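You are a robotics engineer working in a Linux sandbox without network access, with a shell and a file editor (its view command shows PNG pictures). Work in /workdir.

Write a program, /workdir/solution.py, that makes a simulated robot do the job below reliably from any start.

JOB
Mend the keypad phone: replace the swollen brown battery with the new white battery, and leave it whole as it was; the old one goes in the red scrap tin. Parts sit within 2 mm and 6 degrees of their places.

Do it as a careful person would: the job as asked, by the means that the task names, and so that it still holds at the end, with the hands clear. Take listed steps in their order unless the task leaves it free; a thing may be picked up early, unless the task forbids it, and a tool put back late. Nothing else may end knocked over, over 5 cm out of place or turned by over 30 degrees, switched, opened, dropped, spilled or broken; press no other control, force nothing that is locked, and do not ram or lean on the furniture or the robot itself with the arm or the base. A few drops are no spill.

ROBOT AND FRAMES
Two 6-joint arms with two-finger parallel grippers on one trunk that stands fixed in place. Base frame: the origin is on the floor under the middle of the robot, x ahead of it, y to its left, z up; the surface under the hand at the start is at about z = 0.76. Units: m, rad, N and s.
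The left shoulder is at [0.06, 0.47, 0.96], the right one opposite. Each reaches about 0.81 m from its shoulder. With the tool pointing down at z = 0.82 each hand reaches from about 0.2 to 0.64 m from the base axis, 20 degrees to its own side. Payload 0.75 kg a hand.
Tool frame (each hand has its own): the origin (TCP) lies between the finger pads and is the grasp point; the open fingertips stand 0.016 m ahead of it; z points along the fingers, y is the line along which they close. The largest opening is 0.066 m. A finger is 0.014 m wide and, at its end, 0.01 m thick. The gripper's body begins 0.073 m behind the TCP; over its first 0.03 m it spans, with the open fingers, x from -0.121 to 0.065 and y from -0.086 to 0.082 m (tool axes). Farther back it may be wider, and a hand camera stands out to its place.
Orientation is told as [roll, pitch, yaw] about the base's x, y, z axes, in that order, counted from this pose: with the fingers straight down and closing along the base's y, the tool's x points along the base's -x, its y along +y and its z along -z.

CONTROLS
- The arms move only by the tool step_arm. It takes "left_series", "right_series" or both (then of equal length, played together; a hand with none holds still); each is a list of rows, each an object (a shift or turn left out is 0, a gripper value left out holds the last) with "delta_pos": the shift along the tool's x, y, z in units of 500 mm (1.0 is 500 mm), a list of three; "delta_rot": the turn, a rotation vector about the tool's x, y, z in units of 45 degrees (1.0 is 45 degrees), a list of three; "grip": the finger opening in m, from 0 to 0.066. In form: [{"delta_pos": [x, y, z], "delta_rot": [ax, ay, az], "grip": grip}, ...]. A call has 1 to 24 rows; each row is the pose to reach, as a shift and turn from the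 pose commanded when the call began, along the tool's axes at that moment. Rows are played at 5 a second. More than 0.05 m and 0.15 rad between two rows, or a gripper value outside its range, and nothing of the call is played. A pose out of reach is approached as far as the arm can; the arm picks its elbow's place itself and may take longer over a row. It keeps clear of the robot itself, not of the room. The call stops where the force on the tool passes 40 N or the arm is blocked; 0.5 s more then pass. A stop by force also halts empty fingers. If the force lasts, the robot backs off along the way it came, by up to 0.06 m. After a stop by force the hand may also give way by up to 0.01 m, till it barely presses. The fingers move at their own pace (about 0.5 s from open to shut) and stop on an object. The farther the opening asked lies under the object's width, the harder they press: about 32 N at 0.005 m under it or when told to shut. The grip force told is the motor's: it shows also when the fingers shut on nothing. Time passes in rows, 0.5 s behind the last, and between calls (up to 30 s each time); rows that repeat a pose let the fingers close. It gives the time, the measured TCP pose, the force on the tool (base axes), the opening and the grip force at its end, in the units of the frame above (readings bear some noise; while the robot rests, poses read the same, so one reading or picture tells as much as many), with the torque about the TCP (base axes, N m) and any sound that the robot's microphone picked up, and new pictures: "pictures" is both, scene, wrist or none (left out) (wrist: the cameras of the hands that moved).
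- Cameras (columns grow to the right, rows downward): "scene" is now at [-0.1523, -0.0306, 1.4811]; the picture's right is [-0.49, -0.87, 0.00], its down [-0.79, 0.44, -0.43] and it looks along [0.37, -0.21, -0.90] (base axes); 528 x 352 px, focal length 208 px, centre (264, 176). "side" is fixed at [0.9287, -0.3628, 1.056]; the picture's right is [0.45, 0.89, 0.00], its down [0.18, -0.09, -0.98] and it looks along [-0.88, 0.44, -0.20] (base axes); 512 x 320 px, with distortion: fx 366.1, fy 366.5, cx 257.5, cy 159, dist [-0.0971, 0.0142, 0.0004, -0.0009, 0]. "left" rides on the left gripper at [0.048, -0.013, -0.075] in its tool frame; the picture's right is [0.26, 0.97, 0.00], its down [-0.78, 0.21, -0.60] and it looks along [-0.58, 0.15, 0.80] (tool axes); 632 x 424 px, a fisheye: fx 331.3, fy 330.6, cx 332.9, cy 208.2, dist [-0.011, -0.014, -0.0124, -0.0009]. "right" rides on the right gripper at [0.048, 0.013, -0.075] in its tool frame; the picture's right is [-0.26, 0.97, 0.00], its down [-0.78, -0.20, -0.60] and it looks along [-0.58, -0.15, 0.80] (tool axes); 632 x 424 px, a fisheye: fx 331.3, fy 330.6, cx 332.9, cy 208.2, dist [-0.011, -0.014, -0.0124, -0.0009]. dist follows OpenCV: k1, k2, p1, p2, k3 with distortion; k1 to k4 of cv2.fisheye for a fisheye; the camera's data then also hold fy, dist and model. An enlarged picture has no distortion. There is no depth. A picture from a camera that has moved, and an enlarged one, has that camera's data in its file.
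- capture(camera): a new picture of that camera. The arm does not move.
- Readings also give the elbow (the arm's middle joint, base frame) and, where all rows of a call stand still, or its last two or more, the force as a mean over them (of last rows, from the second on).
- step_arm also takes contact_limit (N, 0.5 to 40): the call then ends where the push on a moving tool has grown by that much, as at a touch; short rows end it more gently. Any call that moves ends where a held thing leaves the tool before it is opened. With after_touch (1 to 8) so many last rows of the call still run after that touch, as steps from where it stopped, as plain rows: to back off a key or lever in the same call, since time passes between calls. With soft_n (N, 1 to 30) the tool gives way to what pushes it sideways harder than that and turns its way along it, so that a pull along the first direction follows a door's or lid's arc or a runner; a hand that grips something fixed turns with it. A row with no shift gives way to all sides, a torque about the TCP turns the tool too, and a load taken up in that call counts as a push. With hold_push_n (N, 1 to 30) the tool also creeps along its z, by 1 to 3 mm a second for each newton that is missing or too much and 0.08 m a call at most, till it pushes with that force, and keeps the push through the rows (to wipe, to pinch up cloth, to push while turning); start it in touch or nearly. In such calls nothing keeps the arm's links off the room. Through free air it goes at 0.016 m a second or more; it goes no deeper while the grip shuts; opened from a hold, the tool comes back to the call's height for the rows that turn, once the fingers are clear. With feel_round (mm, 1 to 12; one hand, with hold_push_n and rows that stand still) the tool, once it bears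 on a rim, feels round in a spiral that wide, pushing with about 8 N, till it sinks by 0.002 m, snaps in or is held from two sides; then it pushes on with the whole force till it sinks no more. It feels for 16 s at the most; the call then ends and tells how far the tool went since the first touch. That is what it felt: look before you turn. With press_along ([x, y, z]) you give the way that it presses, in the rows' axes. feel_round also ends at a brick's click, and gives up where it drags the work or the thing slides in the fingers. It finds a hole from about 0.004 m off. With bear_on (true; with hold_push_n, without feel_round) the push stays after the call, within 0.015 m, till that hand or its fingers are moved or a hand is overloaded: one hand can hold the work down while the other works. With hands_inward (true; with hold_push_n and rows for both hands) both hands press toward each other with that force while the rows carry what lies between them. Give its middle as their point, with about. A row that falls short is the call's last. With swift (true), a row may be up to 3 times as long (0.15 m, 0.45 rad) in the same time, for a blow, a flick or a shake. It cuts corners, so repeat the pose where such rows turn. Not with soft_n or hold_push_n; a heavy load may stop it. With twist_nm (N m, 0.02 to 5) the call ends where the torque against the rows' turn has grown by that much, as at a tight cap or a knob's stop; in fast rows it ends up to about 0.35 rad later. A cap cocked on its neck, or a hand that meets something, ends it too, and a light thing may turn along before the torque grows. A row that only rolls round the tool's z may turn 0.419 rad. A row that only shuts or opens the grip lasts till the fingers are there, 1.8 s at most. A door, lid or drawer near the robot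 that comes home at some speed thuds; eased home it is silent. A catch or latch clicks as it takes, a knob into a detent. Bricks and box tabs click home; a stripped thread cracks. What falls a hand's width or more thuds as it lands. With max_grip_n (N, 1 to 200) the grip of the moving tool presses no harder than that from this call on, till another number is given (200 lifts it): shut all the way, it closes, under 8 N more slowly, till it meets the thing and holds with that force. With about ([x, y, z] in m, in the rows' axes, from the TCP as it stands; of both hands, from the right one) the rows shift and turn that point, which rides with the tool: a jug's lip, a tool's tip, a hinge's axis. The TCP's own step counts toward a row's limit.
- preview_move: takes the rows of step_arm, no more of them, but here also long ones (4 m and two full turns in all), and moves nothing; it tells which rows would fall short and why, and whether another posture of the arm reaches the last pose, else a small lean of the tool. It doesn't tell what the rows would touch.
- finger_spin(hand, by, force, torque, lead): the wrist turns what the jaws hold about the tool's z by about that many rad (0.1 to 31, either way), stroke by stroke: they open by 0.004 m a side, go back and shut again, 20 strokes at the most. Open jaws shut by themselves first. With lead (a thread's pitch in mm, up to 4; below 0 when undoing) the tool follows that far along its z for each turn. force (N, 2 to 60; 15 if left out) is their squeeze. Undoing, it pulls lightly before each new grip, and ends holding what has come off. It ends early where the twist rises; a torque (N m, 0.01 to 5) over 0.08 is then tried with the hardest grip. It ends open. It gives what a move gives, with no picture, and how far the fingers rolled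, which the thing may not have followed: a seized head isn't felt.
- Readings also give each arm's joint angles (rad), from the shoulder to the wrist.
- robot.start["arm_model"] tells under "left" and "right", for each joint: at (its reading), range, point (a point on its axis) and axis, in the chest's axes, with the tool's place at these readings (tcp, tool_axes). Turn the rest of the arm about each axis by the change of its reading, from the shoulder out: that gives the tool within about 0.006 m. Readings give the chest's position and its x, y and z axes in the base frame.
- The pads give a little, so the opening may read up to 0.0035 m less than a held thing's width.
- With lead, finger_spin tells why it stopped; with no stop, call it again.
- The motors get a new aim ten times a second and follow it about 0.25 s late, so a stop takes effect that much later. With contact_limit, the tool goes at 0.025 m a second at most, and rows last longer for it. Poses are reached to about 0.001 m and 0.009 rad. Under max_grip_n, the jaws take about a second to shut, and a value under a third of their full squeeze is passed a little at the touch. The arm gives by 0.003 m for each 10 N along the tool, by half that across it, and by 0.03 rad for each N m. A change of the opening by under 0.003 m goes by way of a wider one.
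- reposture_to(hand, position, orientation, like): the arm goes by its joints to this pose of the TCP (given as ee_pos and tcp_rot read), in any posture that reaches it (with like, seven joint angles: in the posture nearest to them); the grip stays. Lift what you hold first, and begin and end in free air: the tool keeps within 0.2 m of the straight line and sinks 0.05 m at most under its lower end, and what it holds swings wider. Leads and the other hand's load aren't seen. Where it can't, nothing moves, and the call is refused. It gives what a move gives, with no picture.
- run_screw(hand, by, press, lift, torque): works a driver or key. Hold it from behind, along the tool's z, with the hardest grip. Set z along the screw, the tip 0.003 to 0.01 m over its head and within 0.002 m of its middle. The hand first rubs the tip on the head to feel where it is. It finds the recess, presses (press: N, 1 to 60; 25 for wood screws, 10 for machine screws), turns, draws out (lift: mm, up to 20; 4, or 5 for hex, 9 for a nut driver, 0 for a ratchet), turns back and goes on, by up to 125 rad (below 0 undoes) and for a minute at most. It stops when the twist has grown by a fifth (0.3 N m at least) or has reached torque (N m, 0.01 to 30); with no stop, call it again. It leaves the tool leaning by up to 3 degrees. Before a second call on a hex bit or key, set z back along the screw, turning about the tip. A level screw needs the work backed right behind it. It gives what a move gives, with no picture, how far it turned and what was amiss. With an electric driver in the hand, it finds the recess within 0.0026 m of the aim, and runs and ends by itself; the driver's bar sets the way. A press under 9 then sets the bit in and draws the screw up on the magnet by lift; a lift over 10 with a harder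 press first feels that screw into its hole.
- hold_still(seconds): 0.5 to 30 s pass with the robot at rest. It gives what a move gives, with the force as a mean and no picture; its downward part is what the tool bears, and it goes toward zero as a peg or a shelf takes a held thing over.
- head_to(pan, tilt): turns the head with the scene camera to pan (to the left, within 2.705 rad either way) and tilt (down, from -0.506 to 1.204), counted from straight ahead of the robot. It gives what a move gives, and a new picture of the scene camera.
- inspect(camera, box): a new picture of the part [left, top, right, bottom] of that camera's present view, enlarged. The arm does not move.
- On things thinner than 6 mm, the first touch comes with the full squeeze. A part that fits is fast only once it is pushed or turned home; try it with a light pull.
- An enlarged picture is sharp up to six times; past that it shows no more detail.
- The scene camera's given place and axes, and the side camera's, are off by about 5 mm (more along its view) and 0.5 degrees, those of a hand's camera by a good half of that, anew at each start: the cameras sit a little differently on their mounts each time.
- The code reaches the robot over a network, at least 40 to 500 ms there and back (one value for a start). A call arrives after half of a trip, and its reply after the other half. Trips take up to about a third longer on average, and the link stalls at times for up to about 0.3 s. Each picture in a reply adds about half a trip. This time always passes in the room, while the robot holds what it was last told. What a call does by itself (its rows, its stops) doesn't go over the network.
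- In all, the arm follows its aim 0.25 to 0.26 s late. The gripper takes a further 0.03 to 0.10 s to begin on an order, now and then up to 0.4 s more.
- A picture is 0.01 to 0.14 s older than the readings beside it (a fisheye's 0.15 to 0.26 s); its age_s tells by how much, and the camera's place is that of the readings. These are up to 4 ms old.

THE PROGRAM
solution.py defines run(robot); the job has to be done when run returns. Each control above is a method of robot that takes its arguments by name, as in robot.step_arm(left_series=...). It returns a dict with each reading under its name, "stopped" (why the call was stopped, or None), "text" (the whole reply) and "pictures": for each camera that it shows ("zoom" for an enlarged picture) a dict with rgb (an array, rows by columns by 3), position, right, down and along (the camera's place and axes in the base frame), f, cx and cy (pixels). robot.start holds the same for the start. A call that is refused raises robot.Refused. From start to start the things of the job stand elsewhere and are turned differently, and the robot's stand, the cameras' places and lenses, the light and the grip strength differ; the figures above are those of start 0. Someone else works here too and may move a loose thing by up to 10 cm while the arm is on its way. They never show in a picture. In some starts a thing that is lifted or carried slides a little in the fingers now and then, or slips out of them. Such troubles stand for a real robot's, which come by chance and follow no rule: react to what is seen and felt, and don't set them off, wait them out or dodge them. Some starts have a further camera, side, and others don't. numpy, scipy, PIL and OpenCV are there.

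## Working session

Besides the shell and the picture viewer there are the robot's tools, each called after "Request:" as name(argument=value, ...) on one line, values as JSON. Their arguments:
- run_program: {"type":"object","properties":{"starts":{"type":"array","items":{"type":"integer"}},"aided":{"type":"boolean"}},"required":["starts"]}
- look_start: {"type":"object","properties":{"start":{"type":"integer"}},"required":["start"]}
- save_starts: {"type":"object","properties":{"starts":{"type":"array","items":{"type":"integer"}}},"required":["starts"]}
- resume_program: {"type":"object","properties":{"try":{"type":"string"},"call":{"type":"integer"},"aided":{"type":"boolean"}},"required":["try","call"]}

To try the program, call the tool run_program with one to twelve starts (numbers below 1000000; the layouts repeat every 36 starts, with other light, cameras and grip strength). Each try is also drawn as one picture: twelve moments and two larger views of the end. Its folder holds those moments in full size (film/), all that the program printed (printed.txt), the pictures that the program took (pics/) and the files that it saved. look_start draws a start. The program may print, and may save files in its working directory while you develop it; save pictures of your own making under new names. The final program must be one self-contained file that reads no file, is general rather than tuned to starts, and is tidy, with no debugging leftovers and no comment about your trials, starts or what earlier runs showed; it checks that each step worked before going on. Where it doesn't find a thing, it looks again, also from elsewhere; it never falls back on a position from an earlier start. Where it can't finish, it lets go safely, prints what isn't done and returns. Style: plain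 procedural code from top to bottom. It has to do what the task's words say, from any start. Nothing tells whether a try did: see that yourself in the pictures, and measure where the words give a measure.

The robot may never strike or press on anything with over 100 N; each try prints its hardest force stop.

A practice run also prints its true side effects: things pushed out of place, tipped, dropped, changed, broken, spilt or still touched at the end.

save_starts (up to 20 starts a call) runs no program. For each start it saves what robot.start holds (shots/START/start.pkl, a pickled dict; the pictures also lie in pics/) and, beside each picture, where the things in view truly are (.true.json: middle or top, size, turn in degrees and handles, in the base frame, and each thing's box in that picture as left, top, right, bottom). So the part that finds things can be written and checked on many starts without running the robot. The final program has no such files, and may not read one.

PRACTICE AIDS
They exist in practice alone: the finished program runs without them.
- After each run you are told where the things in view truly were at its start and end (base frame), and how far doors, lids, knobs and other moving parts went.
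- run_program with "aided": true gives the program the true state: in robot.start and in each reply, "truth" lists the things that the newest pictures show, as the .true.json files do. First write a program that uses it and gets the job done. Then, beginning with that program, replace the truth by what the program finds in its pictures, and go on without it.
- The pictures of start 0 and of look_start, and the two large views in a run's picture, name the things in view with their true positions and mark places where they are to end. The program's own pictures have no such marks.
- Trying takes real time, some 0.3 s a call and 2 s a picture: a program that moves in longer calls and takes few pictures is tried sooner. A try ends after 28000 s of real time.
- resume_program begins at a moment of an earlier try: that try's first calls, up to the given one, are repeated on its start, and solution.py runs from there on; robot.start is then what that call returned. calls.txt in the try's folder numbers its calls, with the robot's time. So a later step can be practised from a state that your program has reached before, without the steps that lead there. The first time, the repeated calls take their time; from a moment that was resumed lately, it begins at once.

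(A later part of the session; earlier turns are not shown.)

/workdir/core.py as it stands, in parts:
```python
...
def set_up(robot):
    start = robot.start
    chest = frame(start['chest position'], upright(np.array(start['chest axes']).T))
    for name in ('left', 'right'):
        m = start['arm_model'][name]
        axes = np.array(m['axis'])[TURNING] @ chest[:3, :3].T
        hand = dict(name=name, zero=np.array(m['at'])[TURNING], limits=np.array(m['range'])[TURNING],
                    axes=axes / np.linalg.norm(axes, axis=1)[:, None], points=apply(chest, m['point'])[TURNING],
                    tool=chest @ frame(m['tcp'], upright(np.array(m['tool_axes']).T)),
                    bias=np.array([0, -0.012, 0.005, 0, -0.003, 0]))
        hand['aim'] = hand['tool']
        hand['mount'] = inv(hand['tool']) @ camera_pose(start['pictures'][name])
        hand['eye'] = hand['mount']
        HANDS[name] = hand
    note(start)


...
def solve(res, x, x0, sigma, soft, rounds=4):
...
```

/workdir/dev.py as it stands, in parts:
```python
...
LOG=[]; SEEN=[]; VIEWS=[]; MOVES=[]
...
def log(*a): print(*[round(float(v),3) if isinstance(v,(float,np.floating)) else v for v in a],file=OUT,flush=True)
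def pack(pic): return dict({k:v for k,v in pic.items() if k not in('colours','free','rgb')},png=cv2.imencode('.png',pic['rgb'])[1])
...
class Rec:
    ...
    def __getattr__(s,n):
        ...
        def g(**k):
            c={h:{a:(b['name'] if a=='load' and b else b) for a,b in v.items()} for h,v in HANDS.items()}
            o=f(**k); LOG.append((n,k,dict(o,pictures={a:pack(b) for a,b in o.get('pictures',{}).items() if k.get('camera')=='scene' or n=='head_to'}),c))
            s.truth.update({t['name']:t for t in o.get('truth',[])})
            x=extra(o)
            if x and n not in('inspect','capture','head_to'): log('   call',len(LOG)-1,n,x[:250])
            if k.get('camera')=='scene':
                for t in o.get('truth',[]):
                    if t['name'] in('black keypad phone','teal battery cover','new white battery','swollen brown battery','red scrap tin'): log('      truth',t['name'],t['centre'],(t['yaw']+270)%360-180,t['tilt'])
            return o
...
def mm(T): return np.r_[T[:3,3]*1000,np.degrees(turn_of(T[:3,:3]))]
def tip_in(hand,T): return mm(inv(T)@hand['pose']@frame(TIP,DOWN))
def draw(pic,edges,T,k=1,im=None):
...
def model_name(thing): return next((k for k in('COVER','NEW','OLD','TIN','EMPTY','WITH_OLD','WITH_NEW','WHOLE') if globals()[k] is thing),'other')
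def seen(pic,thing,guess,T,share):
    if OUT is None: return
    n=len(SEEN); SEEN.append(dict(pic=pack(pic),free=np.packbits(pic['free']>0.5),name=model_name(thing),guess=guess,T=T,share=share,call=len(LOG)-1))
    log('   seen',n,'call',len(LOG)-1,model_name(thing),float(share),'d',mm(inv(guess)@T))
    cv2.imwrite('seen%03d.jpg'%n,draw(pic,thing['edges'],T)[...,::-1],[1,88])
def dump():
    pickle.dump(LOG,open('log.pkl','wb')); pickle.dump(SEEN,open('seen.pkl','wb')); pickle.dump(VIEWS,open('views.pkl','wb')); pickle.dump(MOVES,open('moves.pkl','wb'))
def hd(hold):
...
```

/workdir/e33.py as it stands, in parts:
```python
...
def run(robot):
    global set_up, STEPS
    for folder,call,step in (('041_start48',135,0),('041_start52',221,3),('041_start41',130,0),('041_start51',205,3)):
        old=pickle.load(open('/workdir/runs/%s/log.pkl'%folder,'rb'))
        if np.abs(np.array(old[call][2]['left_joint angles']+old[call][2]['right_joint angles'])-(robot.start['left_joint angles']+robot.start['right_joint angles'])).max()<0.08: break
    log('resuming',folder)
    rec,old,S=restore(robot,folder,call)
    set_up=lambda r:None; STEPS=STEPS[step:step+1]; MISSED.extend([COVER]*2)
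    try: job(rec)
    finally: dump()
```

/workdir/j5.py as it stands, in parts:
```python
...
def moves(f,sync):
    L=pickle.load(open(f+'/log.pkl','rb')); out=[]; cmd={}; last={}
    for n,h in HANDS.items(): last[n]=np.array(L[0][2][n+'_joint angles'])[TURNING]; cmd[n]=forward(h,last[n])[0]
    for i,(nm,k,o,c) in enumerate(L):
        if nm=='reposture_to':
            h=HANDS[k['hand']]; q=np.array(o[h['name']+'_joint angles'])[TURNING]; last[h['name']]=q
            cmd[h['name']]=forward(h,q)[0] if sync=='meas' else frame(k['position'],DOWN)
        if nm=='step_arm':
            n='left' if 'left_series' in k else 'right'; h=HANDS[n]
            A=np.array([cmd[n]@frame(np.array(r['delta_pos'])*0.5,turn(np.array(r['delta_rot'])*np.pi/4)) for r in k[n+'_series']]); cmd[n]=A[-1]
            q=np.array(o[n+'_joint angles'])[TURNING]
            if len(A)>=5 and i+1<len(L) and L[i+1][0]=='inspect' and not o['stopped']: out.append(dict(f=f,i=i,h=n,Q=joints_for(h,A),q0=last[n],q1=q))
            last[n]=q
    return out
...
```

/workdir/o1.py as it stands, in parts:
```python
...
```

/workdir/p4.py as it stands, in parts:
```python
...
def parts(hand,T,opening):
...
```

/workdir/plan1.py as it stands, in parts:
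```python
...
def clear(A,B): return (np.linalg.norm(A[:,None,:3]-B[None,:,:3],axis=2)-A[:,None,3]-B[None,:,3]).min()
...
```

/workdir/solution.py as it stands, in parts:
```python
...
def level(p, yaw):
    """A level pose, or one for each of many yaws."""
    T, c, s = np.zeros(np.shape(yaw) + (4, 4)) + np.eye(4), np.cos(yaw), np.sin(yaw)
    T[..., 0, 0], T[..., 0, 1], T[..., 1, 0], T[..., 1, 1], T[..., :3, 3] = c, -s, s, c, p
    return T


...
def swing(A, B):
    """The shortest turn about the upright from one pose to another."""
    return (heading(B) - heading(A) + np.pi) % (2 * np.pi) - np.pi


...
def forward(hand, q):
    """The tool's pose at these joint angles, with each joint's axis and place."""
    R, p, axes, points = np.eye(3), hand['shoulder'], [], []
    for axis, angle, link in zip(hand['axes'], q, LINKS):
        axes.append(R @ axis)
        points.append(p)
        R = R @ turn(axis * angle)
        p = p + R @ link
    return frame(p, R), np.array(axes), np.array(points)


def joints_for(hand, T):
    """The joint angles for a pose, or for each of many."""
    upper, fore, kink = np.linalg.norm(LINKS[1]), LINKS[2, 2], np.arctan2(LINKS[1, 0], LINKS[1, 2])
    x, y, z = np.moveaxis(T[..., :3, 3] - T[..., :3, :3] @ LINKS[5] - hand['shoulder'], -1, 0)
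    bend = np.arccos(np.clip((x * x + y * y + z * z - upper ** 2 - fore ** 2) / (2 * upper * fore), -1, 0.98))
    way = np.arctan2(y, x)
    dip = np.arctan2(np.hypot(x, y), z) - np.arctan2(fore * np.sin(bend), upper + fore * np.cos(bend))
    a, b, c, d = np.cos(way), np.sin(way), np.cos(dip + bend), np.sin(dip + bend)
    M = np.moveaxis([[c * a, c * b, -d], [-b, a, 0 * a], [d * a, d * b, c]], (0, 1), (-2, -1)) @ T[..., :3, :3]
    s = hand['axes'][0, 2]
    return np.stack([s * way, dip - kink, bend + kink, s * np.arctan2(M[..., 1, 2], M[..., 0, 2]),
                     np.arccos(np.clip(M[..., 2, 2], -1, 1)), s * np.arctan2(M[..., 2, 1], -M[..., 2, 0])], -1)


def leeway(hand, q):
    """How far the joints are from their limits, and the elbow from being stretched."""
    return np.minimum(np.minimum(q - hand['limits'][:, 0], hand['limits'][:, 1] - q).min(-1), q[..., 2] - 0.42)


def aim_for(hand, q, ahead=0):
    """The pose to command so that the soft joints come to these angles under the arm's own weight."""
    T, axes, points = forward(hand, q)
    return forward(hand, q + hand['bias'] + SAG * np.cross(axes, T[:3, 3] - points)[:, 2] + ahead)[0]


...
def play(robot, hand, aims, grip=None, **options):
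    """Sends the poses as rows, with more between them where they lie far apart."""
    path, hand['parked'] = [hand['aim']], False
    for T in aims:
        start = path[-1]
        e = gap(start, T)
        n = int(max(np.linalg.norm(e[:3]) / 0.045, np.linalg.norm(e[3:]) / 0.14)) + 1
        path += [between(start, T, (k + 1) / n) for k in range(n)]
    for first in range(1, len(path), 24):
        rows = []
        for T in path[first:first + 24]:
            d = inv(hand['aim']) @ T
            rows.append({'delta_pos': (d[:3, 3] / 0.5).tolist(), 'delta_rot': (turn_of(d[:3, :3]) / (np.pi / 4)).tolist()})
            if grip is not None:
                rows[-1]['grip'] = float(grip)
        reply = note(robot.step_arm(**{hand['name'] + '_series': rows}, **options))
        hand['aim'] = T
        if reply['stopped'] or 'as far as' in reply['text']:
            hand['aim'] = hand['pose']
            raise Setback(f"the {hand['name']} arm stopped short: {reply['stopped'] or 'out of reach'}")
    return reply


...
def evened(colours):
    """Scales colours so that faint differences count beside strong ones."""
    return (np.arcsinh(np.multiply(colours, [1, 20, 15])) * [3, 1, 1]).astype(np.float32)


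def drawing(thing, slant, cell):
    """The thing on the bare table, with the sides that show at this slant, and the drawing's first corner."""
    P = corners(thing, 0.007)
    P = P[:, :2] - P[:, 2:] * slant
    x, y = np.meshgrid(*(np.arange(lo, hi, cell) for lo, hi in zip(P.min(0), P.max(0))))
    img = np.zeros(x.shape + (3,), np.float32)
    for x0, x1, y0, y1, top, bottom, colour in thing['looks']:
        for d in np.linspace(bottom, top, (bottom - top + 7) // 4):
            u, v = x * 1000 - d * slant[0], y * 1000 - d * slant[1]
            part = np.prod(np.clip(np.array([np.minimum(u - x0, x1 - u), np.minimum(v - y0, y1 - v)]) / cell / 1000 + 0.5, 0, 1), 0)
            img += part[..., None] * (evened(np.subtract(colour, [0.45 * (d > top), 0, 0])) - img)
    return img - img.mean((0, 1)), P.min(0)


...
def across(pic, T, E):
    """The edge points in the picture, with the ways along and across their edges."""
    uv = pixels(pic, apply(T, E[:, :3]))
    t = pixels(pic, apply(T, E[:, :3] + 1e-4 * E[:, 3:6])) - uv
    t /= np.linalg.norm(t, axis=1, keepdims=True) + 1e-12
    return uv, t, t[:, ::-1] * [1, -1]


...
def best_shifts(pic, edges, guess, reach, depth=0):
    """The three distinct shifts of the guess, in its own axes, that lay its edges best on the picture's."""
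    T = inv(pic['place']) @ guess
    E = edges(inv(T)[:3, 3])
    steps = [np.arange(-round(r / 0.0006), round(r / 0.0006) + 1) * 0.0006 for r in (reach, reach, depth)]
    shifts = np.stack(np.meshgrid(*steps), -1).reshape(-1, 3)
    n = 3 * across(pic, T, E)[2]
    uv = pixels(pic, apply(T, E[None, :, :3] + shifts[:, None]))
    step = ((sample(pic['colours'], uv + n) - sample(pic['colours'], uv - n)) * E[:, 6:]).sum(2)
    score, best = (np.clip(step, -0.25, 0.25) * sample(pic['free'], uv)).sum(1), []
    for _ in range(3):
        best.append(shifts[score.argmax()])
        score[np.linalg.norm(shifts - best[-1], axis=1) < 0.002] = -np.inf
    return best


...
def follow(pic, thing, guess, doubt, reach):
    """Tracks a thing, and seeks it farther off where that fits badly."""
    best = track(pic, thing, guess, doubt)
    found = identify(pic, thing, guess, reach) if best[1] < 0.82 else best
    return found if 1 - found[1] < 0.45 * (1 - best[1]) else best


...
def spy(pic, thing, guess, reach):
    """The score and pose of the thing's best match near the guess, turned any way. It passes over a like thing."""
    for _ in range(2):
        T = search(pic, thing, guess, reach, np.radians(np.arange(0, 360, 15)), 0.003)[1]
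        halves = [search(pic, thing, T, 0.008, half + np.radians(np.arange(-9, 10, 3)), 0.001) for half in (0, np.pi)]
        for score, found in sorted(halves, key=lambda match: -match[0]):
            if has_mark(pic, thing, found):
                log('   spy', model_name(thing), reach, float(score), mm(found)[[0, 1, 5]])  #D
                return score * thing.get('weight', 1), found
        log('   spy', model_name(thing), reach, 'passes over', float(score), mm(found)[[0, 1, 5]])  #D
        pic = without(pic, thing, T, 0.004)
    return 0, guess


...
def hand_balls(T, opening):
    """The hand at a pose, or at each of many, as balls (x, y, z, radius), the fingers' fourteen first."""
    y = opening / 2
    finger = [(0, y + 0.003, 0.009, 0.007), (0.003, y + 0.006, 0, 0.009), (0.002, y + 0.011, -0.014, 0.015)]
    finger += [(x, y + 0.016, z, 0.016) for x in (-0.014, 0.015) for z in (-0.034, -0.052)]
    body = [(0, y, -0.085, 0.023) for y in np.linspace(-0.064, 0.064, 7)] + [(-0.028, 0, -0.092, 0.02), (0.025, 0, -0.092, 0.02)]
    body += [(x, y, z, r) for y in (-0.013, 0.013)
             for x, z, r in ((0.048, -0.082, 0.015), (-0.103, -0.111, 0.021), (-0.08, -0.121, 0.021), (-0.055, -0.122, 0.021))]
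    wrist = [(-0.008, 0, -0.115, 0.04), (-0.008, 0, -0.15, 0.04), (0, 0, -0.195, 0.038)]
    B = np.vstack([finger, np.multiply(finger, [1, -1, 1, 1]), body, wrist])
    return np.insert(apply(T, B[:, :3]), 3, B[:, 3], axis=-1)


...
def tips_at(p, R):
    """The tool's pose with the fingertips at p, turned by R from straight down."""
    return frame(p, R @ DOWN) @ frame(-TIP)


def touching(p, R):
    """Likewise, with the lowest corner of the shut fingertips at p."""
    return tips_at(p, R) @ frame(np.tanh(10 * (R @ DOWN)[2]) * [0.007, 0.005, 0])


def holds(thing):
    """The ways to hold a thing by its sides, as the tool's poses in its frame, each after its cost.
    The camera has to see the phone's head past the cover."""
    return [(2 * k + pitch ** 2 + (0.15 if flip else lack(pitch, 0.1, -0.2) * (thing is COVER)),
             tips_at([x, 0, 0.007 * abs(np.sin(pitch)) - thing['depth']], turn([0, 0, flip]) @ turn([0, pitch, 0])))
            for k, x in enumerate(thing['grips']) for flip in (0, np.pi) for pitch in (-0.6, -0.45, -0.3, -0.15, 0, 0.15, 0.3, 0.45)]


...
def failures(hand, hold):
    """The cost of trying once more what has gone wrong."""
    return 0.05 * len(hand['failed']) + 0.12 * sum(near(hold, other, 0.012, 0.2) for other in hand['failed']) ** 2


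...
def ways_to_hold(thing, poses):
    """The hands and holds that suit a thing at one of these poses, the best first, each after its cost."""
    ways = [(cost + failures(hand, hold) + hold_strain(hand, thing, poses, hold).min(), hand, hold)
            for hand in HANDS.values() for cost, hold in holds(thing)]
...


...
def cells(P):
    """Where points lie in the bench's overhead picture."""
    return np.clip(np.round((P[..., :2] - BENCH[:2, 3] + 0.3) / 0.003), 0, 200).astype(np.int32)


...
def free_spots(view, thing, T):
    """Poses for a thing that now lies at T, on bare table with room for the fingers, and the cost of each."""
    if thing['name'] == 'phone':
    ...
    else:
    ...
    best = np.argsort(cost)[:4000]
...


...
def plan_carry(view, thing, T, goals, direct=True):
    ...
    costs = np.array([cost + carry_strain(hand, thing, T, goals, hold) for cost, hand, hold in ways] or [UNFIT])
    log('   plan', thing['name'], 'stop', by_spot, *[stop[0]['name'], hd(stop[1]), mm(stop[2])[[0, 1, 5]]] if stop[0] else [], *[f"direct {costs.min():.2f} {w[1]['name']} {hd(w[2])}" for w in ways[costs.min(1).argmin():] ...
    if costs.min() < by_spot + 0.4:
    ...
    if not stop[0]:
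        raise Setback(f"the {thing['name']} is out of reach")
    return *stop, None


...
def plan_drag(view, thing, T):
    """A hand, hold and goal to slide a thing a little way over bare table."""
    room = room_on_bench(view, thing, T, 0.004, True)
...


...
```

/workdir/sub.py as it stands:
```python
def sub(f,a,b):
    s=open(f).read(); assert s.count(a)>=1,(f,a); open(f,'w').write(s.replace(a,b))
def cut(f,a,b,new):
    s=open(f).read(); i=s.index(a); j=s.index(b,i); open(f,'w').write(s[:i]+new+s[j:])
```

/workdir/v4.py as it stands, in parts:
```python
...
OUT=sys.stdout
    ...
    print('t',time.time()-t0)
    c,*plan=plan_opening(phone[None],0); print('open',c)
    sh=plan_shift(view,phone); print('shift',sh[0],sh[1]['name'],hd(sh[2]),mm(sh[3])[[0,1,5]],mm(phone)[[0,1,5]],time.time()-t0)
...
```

```bash
cd /workdir && sed -n '358,548p' runs/041_start52/out.txt | grep -v "spy\|truth\|TIN" | cut -c1-120 | sed -n '1,135p' | grep -v "COVER 0.9"; cat runs/0[34]*/out.txt | grep -o "heard: [a-z, ]*" | sort | uniq -c
```

```text
   plan cover stop 2.053 left n+0.15@24 [455.  120.   76.2] direct 1.80 left n+0.45
   seen 84 call 263 WITH_NEW 0.877 d [ 2.53  0.65  2.17 -1.17  2.81 -0.91]
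   close left 0.028 [ 1.46 -0.18  1.36  0.05  0.09 -0.38]
   close left 0.014 [ 0.53 -0.76  2.13 -0.   -0.08 -0.18]
   close left 0 [-0.21 -0.44  1.19 -0.21  0.42  0.07]
   close left (0.016, 0) [ 1.63  0.43 -0.1   0.09  0.05  0.43]
   seen 91 call 276 other 0.038 d [-0.51  0.76 -0.45  0.07  0.21  0.16]
   seen 92 call 278 COVER 1.0 d [ 0.01  0.04 -0.21 -0.22 -0.15 -0.09]
   seen 94 call 280 WITH_NEW 0.821 d [ 1.43 -3.06  0.41 -0.16 -0.41  0.97]
   close left (0.025500000000000002, 0.0115) [-2.48 -1.14 -2.4  -0.21  0.16 -1.02]
   seen 95 call 282 COVER 1.0 d [ 0.02  0.   -0.12  0.1   0.18  0.07]
   seen 96 call 282 WITH_NEW 0.949 d [-0.06 -0.27 -0.07  0.2  -0.31  0.83]
   close left (0.025500000000000002, 0.0115) [ 2.48 -0.63  4.09 -0.88 -0.38 -0.67]
   seen 97 call 284 COVER 1.0 d [-0.02 -0.05  0.06  0.13 -0.09 -0.02]
   seen 98 call 284 WITH_NEW 0.98 d [ 0.25 -0.02 -0.62  0.24 -0.16  0.38]
   close left (0.025500000000000002, 0.0115) [ 1.54 -0.27  2.06 -0.18 -0.22 -0.44]
   seen 100 call 286 WITH_NEW 0.981 d [ 0.4  -0.29 -0.97  0.12 -0.18  0.05]
   close left (0.025500000000000002, 0.0115) [ 3.17 -0.66  0.91 -0.34 -0.5   0.25]
   seen 101 call 288 COVER 1.0 d [ 0.   -0.02  0.01  0.01  0.01 -0.02]
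   seen 102 call 288 WITH_NEW 0.971 d [-0.4  -0.25  0.99  0.09 -0.11  0.04]
   close left (0.025500000000000002, 0.0115) [ 1.7   0.09  0.58 -0.39 -0.26  0.16]
   seen 104 call 290 WITH_NEW 0.953 d [ 1.35 -0.38 -1.36  0.03 -0.1   0.01]
   seated [-2.68 -3.04  4.17 -0.76  0.29  0.37]
   seen 105 call 292 COVER 1.0 d [-0.15  0.04 -0.55  0.28  0.23  0.  ]
   seen 106 call 292 WITH_NEW 0.98 d [-0.57  0.8  -0.27  0.12 -0.01  0.03]
   close left (0.025500000000000002, 0.0115) [ 2.21  0.83 -0.47 -0.23  0.21  0.07]
   seen 107 call 294 COVER 1.0 d [-0.02  0.   -0.04 -0.01 -0.   -0.01]
   seen 108 call 294 WITH_NEW 0.976 d [-0.51 -0.63  0.72 -0.06 -0.01 -0.05]
   close left (0.025500000000000002, 0.0115) [ 1.37  0.86  1.76 -0.26 -0.04  0.04]
   seen 109 call 296 COVER 1.0 d [ 0.11 -0.06  0.43  0.01 -0.17  0.04]
   seen 110 call 296 WITH_NEW 0.972 d [ 0.01 -0.53  0.23 -0.07 -0.04  0.2 ]
   seated [ 0.44 -0.08  2.52 -0.13  0.19  0.12]
   seen 111 call 298 COVER 1.0 d [-0.1   0.09 -0.45 -0.01  0.15 -0.03]
   seen 112 call 298 WITH_NEW 0.981 d [-0.47  0.19 -0.52  0.06  0.03  0.23]
   close left (0.025500000000000002, 0.0115) [ 2.86 -1.32  3.62 -0.52 -0.45 -0.14]
   seen 113 call 300 COVER 1.0 d [-0.   -0.04  0.09  0.02  0.03  0.01]
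   seen 114 call 300 WITH_NEW 0.972 d [ 0.03  0.01 -0.03  0.02 -0.02  0.11]
   close left (0.025500000000000002, 0.0115) [ 1.62  0.66 -1.14  0.05  0.15  0.13]
   seen 116 call 302 WITH_NEW 0.981 d [-0.06 -0.47  1.07 -0.05 -0.04 -0.06]
   seated [-1.53 -1.5   4.51 -0.85  0.43  0.06]
   seen 117 call 304 COVER 1.0 d [-0.14  0.06 -0.54  0.22  0.32  0.01]
   seen 118 call 304 WITH_NEW 0.981 d [-0.25 -0.1  -0.35  0.09  0.03  0.32]
   close left (0.025500000000000002, 0.0115) [ 2.79 -0.22  1.6  -0.45 -0.1  -0.04]
   seen 119 call 306 COVER 1.0 d [ 0.06 -0.04  0.29 -0.1  -0.12  0.01]
   seen 120 call 306 WITH_NEW 0.981 d [ 0.43 -0.06 -0.16 -0.01  0.03  0.11]
   seated [-0.91 -0.52  7.14 -0.7   0.51 -0.21]
   seen 121 call 308 COVER 1.0 d [-0.1   0.06 -0.36  0.06 -0.01 -0.03]
   seen 122 call 308 WITH_NEW 0.97 d [-0.11  0.38 -0.29  0.03  0.01 -0.06]
   close left (0.025500000000000002, 0.0115) [ 2.63 -2.07  6.72 -0.51 -0.4   0.04]
   seen 123 call 310 COVER 1.0 d [ 0.02 -0.03  0.07  0.07  0.07  0.02]
   seen 124 call 310 WITH_NEW 0.972 d [ 0.23 -0.81 -0.45 -0.03 -0.01  0.05]
   close left (0.025500000000000002, 0.0115) [ 2.59 -0.96  1.15 -0.2  -0.28  0.05]
   seen 125 call 312 COVER 1.0 d [ 0.06 -0.06  0.36  0.04 -0.2   0.04]
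   seen 126 call 312 WITH_NEW 0.981 d [-0.27 -0.64  0.33 -0.05 -0.15  0.28]
   seated [ 1.21  0.39  2.65 -0.46  0.57 -0.1 ]
   seen 128 call 314 WITH_NEW 0.981 d [-0.95  0.21  0.26  0.03  0.1  -0.12]
   close left (0.025500000000000002, 0.0115) [ 2.26 -1.64  4.14 -0.74 -0.45 -0.02]
   seen 129 call 316 COVER 1.0 d [ 0.02 -0.01  0.03 -0.03  0.05  0.02]
   seen 130 call 316 WITH_NEW 0.962 d [ 0.49 -0.23 -0.42 -0.    0.06  0.1 ]
   close left (0.025500000000000002, 0.0115) [ 3.15 -1.3   1.9  -0.27 -0.4   0.27]
   seen 132 call 318 WITH_NEW 0.972 d [ 0.76 -0.44  0.27 -0.04 -0.12  0.08]
   seated [-1.42 -0.45  3.57 -0.55 -0.4   0.31]
SETBACK the cover does not go into its place
close_phone call 318
   lag 0.008 7.954 [2.5, -1.3, 3.3]
   plan cover stop 1.687 left n+0.15 [410.   210.    66.48] direct 1.33 left F-0.45
   seen 133 call 329 WITH_NEW 0.7 d [ 3.    1.11  1.32 -0.45  1.98 -0.26]
   seen 134 call 331 COVER 1.0 d [ 4.49  1.85  1.56 -0.87  1.41 -0.26]
   seen 135 call 333 COVER 1.0 d [ 1.02 -0.4  -0.69  0.04  0.26  0.29]
   close left 0.028 [ 0.21  0.02 -0.43  0.53  0.2  -0.15]
   close left 0.014 [-0.13 -1.24  0.2  -0.29  0.03 -0.31]
   close left 0 [-1.64  1.84 -1.34  0.44  0.37  0.13]
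   close left (0.016, 0) [-0.08 -0.24 -0.43 -0.24 -0.08  0.19]
   seen 139 call 342 COVER 0.876 d [ 0.12 -0.1   0.43  0.52  0.03 -0.55]
   seen 140 call 342 other 0.089 d [ 1.07  0.82 -0.92  0.08  0.25  0.34]
   seen 141 call 344 COVER 0.887 d [-0.13 -0.   -0.01 -0.04 -0.07  0.15]
   seen 143 call 346 WITH_NEW 0.976 d [ 1.29 -0.32  0.28 -0.58 -0.47 -0.06]
   close left (0.025500000000000002, 0.0115) [-0.3  -1.85  1.03 -0.63  0.64 -0.11]
   seen 145 call 348 WITH_NEW 0.988 d [ 0.43  0.02 -0.27 -0.21 -0.26  0.04]
   close left (0.025500000000000002, 0.0115) [-0.38  0.97  1.14 -0.15  0.02 -0.18]
   call 349 step_arm heard: snap
   seen 146 call 350 COVER 0.884 d [-4.1   0.02  0.01 -0.42 -2.62  0.01]
   seen 147 call 350 WITH_NEW 0.943 d [-1.    1.2  -0.23 -0.49  0.24 -0.2 ]
   seated [-3.41  0.07 -0.31  0.42 -2.74  0.25]
   seen 148 call 352 COVER 0.758 d [-0.   -0.06  0.04  0.32 -0.17 -0.47]
   seen 149 call 352 COVER 0.747 d [ 0.14 -0.08  0.16  0.46 -0.31 -0.58]
   seen 150 call 352 WITH_NEW 0.278 d [ 1.28  2.06  1.36 -0.02 -0.03 -0.12]
   seen 151 call 352 WITH_NEW 0.953 d [ 4.79  0.66  9.13 -0.1   1.61 -0.2 ]
   close left (0.025500000000000002, 0.0115) [  0.5   -3.91 -10.7    1.97   0.58  -0.02]
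   seen 152 call 354 COVER 0.747 d [-0.24  0.02 -0.24 -0.15  0.15  0.1 ]
   seen 153 call 354 COVER 0.768 d [ 0.49 -0.14  0.39  0.24 -0.43 -0.23]
   seen 154 call 354 WITH_NEW 0.742 d [ 5.35  2.53  3.93 -0.03  0.16  0.2 ]
   seen 155 call 354 WITH_NEW 0.957 d [ 5.88  2.9   6.04  0.04  2.18 -0.14]
   close left (0.025500000000000002, 0.0115) [  0.64  -4.57 -11.48   2.61   0.55   0.23]
   seen 156 call 356 COVER 0.768 d [ 0.83 -0.05  0.66 -0.14 -0.74 -0.11]
   seen 157 call 356 COVER 0.779 d [ 0.72 -0.05  0.55 -0.25 -0.69 -0.03]
   seen 158 call 356 WITH_NEW 0.274 d [ 0.44 -2.4   2.69 -0.09 -0.    0.01]
   seen 159 call 356 WITH_NEW 0.977 d [ 4.31  2.78 11.85 -0.1   2.67 -0.59]
   close left (0.025500000000000002, 0.0115) [  0.98  -4.24 -10.86   3.46   0.03   0.49]
   seen 160 call 358 COVER 0.819 d [ 0.94 -0.52  0.66  1.03 -0.97 -0.69]
   seen 161 call 358 COVER 0.83 d [ 0.98 -0.53  0.69  1.08 -1.01 -0.72]
   seen 162 call 358 WITH_NEW 0.287 d [-0.12  2.1   1.06 -0.06 -0.05  0.14]
   seen 163 call 358 WITH_NEW 0.955 d [ 4.52  0.76 10.1  -0.01  3.31  0.02]
   close left (0.025500000000000002, 0.0115) [ 1.08 -3.58 -9.93  4.37  1.16 -0.69]
   seen 164 call 360 COVER 0.758 d [-1.21  0.19 -1.1  -0.66  0.66  0.47]
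   seen 165 call 360 COVER 0.872 d [-1.49  1.36 -1.32 -2.07  0.88  2.69]
   seen 166 call 360 WITH_NEW 0.691 d [ 0.8   0.97  4.72 -0.14  0.07  0.29]
   seen 167 call 360 WITH_NEW 0.915 d [ 1.62  0.65  8.65 -1.72  4.13  0.87]
   close left (0.025500000000000002, 0.0115) [  1.02  -5.6  -10.08   3.57   1.02  -0.48]
   seen 168 call 362 COVER 0.802 d [-0.91  0.3  -0.73 -0.59  0.7   0.66]
   seen 169 call 362 COVER 0.802 d [-0.93  0.31 -0.75 -0.6   0.71  0.66]
   seen 170 call 362 WITH_NEW 0.269 d [-2.82  1.35  2.39 -0.07 -0.13 -0.16]
   seen 171 call 362 WITH_NEW 0.943 d [ 1.03 -0.3  11.68 -1.35  2.98  0.32]
   close left (0.025500000000000002, 0.0115) [ 0.88 -7.09 -9.52  2.08  0.51  0.13]
   seen 172 call 364 COVER 0.792 d [-0.1  -0.02 -0.05 -0.04  0.07 -0.04]
   seen 173 call 364 COVER 0.823 d [-0.12  0.01 -0.07 -0.11  0.09  0.04]
   seen 174 call 364 WITH_NEW 0.264 d [-1.06  2.78  1.73  0.03 -0.03 -0.21]
   seen 175 call 364 WITH_NEW 0.964 d [ 3.71  0.74 12.05  0.02  2.14 -0.18]
     84 heard: pop
     72 heard: snap
      2 heard: snap 
```

```bash
cd /workdir && mkdir -p old/v8 && cp a_*.py old/v8/ && cat > a_arm.py <<'E'
"""Mends the keypad phone: takes its cover off, swaps the battery and puts the cover back.

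The scene camera finds things roughly, by matching drawings of them. The arms are soft and misread their own pose,
so a hand comes to a thing in stages, and after each its camera finds the thing anew by its edges.
Each piece of work starts from a fresh look at the bench. That checks the last one, and makes up for slips and for
things that have been moved. Poses are 4 x 4 matrices in the base frame; units are m, rad and N.
"""
import cv2
import numpy as np

TABLE = 0.76
WIDE = 0.066    # the fingers' widest opening
SLACK = 0.01    # how much wider than a thing they are as they come down around it
HOVER = 0.045   # the height from which a hand takes its first look at a thing
CLEAR = 0.0115  # the height over its place at which a part is just clear of the phone
UNFIT = 100     # the cost of a plan that will not do

HANDS = {}   # each hand's state
PLACES = {}  # where each thing was seen last, and the phone's home
HEARD = []   # the sounds of each move
MISSED = []  # a loose part, once for each try at gripping it that has failed

# The tool's axes with the fingers straight down; where the fingertips touch, and where the hand's camera sees them.
DOWN = np.diag([-1.0, 1.0, -1.0])
TIP = np.array([0, 0, 0.016])
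TIP_IN_VIEW = np.array([0.0035, 0, 0.016])

# The arm's turning joints and the link behind each; how stiff each is, how far it lags by friction,
# the least turn that takes up that lag, and its sag for each m of the tool's lever.
TURNING = [0, 1, 3, 4, 5, 6]
LINKS = np.array([[0, 0, 0], [0.0596, 0, 0.3], [0, 0, 0.3], [0, 0, 0], [0, 0, 0], [0, 0, 0.1997]])
STIFFNESS = np.array([160.0, 200.0, 300.0, 100.0, 100.0, 16.0])
DEAD_BAND = np.array([0.003, 0.02, 0.0065, 0.0035, 0.0036, 0.004])
LEAST_TURN = np.array([0.0015, 0.002, 0.003, 0.004, 0.004, 0.006])
SAG = np.array([0, 0.047, 0, 0.06, 0.04, 0])


class Setback(Exception):
    """A piece of work has gone wrong, and has to begin anew."""


# ---------------------------------------------------------------- poses

def turn(v):
    return cv2.Rodrigues(np.asarray(v, float))[0]


def turn_of(R):
    v = np.array([R[2, 1] - R[1, 2], R[0, 2] - R[2, 0], R[1, 0] - R[0, 1]]) / 2
    s, c = np.linalg.norm(v), (np.trace(R) - 1) / 2
    return v * np.arctan2(s, c) / s if s > 1e-7 else cv2.Rodrigues(R)[0].ravel()


def frame(p=(0, 0, 0), R=np.eye(3)):
    T = np.eye(4)
    T[:3, :3], T[:3, 3] = R, p
    return T


def level(yaw, p=(0, 0, 0)):
    """A level pose, or one for each of many yaws."""
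    T, c, s = np.zeros(np.shape(yaw) + (4, 4)) + np.eye(4), np.cos(yaw), np.sin(yaw)
    T[..., 0, 0], T[..., 0, 1], T[..., 1, 0], T[..., 1, 1], T[..., :3, 3] = c, -s, s, c, p
    return T


def heading(T):
    return np.arctan2(T[..., 1, 0], T[..., 0, 0])


def swing(A, B):
    """The shortest turn about the upright from one pose to another."""
    return (heading(B) - heading(A) + np.pi) % (2 * np.pi) - np.pi


def raised(T, height):
    return frame([0, 0, height]) @ T


def inv(T):
    return frame(-T[:3, :3].T @ T[:3, 3], T[:3, :3].T)


def apply(T, P):
    return (T[..., :3, :3] @ np.swapaxes(P, -1, -2) + T[..., :3, 3:]).swapaxes(-1, -2)


def gap(A, B):
    """The shift and the turn from one pose to another."""
    return np.r_[B[:3, 3] - A[:3, 3], turn_of(B[:3, :3] @ A[:3, :3].T)]


def near(A, B, distance, angle=np.inf):
    e = gap(A, B)
    return np.linalg.norm(e[:3]) < distance and np.linalg.norm(e[3:]) < angle


def between(A, B, u):
    e = gap(A, B) * u
    return frame(A[:3, 3] + e[:3], turn(e[3:]) @ A[:3, :3])


def camera_pose(pic):
    u, _, v = np.linalg.svd(np.array([pic['right'], pic['down'], pic['along']]).T)
    return frame(pic['position'], u @ v)


# ---------------------------------------------------------------- the arms

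def forward(hand, q):
    """The tool's pose at these joint angles, with each joint's axis and place."""
    R, p, axes, points = np.eye(3), hand['shoulder'], [], []
    for axis, angle, link in zip(hand['axes'], q, LINKS):
        axes.append(R @ axis)
        points.append(p)
        R = R @ turn(axis * angle)
        p = p + R @ link
    return frame(p, R), np.array(axes), np.array(points)


def joints_for(hand, T):
    """The joint angles for a pose, or for each of many."""
    upper, fore, kink = np.linalg.norm(LINKS[1]), LINKS[2, 2], np.arctan2(LINKS[1, 0], LINKS[1, 2])
    x, y, z = np.moveaxis(T[..., :3, 3] - T[..., :3, :3] @ LINKS[5] - hand['shoulder'], -1, 0)
    bend = np.arccos(np.clip((x * x + y * y + z * z - upper ** 2 - fore ** 2) / (2 * upper * fore), -1, 0.98))
    way = np.arctan2(y, x)
    dip = np.arctan2(np.hypot(x, y), z) - np.arctan2(fore * np.sin(bend), upper + fore * np.cos(bend))
    a, b, c, d = np.cos(way), np.sin(way), np.cos(dip + bend), np.sin(dip + bend)
    wrist = np.moveaxis([[c * a, c * b, -d], [-b, a, 0 * a], [d * a, d * b, c]], (0, 1), (-2, -1)) @ T[..., :3, :3]
    s = -hand['side']
    return np.stack([s * way, dip - kink, bend + kink, s * np.arctan2(wrist[..., 1, 2], wrist[..., 0, 2]),
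                     np.arccos(np.clip(wrist[..., 2, 2], -1, 1)),
                     s * np.arctan2(wrist[..., 2, 1], -wrist[..., 2, 0])], -1)


def leeway(hand, q):
    """How far the joints are from their limits, and the elbow from being stretched."""
    return np.minimum(np.minimum(q - hand['limits'][:, 0], hand['limits'][:, 1] - q).min(-1), q[..., 2] - 0.42)


def aim_for(hand, q, ahead=0):
    """The pose to command so that the soft joints come to these angles under the arm's own weight."""
    T, axes, points = forward(hand, q)
    return forward(hand, q + hand['bias'] + SAG * np.cross(axes, T[:3, 3] - points)[:, 2] + ahead)[0]


def note(reply):
    for name, hand in HANDS.items():
        hand['q'] = np.array(reply[name + '_joint angles'])[TURNING]
        hand['pose'] = forward(hand, hand['q'])[0]
        hand['opening'] = reply[name + '_opening']
    HEARD.append(str(reply.get('heard') or ''))
    return reply


def set_up(robot):
    for record in (PLACES, HEARD, MISSED):
        record.clear()
    for name, side in (('left', 1), ('right', -1)):
        roll, bend = [0, 0, -side], [0, 1, 0]
        HANDS[name] = dict(
            name=name, side=side, parked=False,
            shoulder=np.add(robot.start['chest position'], [0.06, 0.47 * side, 0]),
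            axes=np.array([roll, bend, bend, roll, bend, roll], float),
            limits=np.array(robot.start['arm_model'][name]['range'])[TURNING],
            bias=np.zeros(6),  # what is added to the joints' aims, learnt from their misses
            sighted=0.5,       # how well its camera has seen its fingertips
            offset=np.eye(4),  # from the scene camera's view of the bench to its own camera's
            hold=np.eye(4),    # the tool's planned pose in the frame of the thing at hand
            failed=[],         # the holds that have failed in this step
            load=None,         # the thing in its fingers
            held=np.eye(4),    # that thing's pose in the tool's frame
            spot=None)         # where that thing can be laid down
    note(robot.start)
    for name, hand in HANDS.items():
        hand['aim'] = hand['pose']
        hand['eye'] = inv(hand['pose']) @ camera_pose(robot.start['pictures'][name])


def play(robot, hand, aims, grip=None, **options):
    """Sends the poses as rows, with more between them where they lie far apart."""
    path, hand['parked'] = [hand['aim']], False
    for T in aims:
        start = path[-1]
        e = gap(start, T)
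        n = int(max(np.linalg.norm(e[:3]) / 0.045, np.linalg.norm(e[3:]) / 0.14)) + 1
        path += [between(start, T, (k + 1) / n) for k in range(n)]
    for first in range(1, len(path), 24):
        rows = []
        for T in path[first:first + 24]:
            d = inv(hand['aim']) @ T
            rows.append({'delta_pos': (d[:3, 3] / 0.5).tolist(),
                         'delta_rot': (turn_of(d[:3, :3]) / (np.pi / 4)).tolist()})
            if grip is not None:
                rows[-1]['grip'] = float(grip)
        reply = note(robot.step_arm(**{hand['name'] + '_series': rows}, **options))
        hand['aim'] = T
        if reply['stopped'] or 'as far as' in reply['text']:
            hand['aim'] = hand['pose']
            raise Setback(f"the {hand['name']} arm stopped short: {reply['stopped'] or 'out of reach'}")


def move(robot, hand, goals, step=0.025, grip=None, learn=False):
    """Moves straight to a goal or through several. Each joint is aimed ahead by its lag, and eased at the end."""
    aims, start, q = [], hand['pose'], hand['q']
    for goal in np.reshape(goals, (-1, 4, 4)):
        first, last = q, joints_for(hand, goal)
        n = int(max(np.linalg.norm(gap(start, goal)[:3]) / step, np.abs(last - first).max() / min(0.12, step * 8))) + 1
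        way = np.array([between(start, goal, u) for u in np.linspace(0, 1, n + 1)])
        if not hand['load'] or np.abs(np.diff(joints_for(hand, way), axis=0)).max() > 0.6:
            way[:, :3, :3] = [forward(hand, angles)[0][:3, :3] for angles in np.linspace(first, last, n + 1)]
        for T in way[1:]:
            q, before = joints_for(hand, T), q
            aims.append(aim_for(hand, q, DEAD_BAND * np.clip((q - before) * n / LEAST_TURN, -1, 1)))
        aims.append(aims[-1])
        start = goal
    play(robot, hand, aims + [aims[-1], aim_for(hand, q)], grip)
    MOVES.append((hand['name'], len(LOG) - 1, learn, first, q, hand['q'], hand['bias']))  #D
    if learn:
        hand['bias'] = hand['bias'] + 0.65 * (np.abs(q - first) > LEAST_TURN) * np.clip(q - hand['q'], -0.02, 0.02)


def set_grip(robot, hand, opening, **options):
    play(robot, hand, [hand['aim']] * 3, opening, **options)


def press(robot, hand, pose, force, rows=4):
    """Leans the aim so far under the pose that the fingertips press down with this force."""
    q = joints_for(hand, pose)
    _, axes, points = forward(hand, q)
    give = -force * np.cross(axes, apply(pose, TIP[None]) - points)[:, 2] / STIFFNESS
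    aim = aim_for(hand, q, give + np.clip(give, -DEAD_BAND, DEAD_BAND))
    play(robot, hand, [between(hand['aim'], aim, (k + 1) / rows) for k in range(rows)])
E
cat > a_things.py <<'E'


# ---------------------------------------------------------------- the things
# A thing's frame lies in the middle of its top, x along its length: the phone's at its cover, toward its head,
# a battery's toward its contacts. Drawings are in mm. A colour is brightness, green over red and green over blue.

# How the colour steps at an edge, the colours of patches as against the bare table, and the table's own.
BRIGHT, GREENER, GREYER = np.array([1.0, 0, 0]), np.array([0, 0.5, 0]), np.array([0, 1.5, -1.0])
TEAL, GREY, PALE, RED = (0.45, 0.57, -0.08), (-0.13, 0.09, -0.06), (0.05, 0.1, -0.08), (0.07, -0.42, 0)
WHITE, BEIGE, BLACK, GOLD = (0.9, 0.11, -0.07), (0.65, 0.08, 0.03), (-0.25, 0.1, -0.07), (0.6, 0, 0.12)
WOOD = (0, -0.11, 0.08)
DULL, REDDISH, TEALISH, BLUISH, GREENISH = range(5)


def lines(ends, kind, step=1.5):
    """Points along straight edges, each with its direction and the colour step from its right to its left."""
    rows = []
    for a, b in np.array(ends, float):
        length = np.linalg.norm(b - a)
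        n = int(length / step) + 1
        rows += [[*(a + (b - a) * (k + 0.5) / n) / 1000, *(b - a) / length, *kind] for k in range(n)]
    return np.array(rows)


def oblong(x0, x1, y0, y1, z):
    c = [(x0, y0, z), (x1, y0, z), (x1, y1, z), (x0, y1, z)]
    return [(c[k], c[(k + 1) % 4]) for k in range(4)]


def outline(x0, x1, width, radius, top, bottom, bevel, kind, eye):
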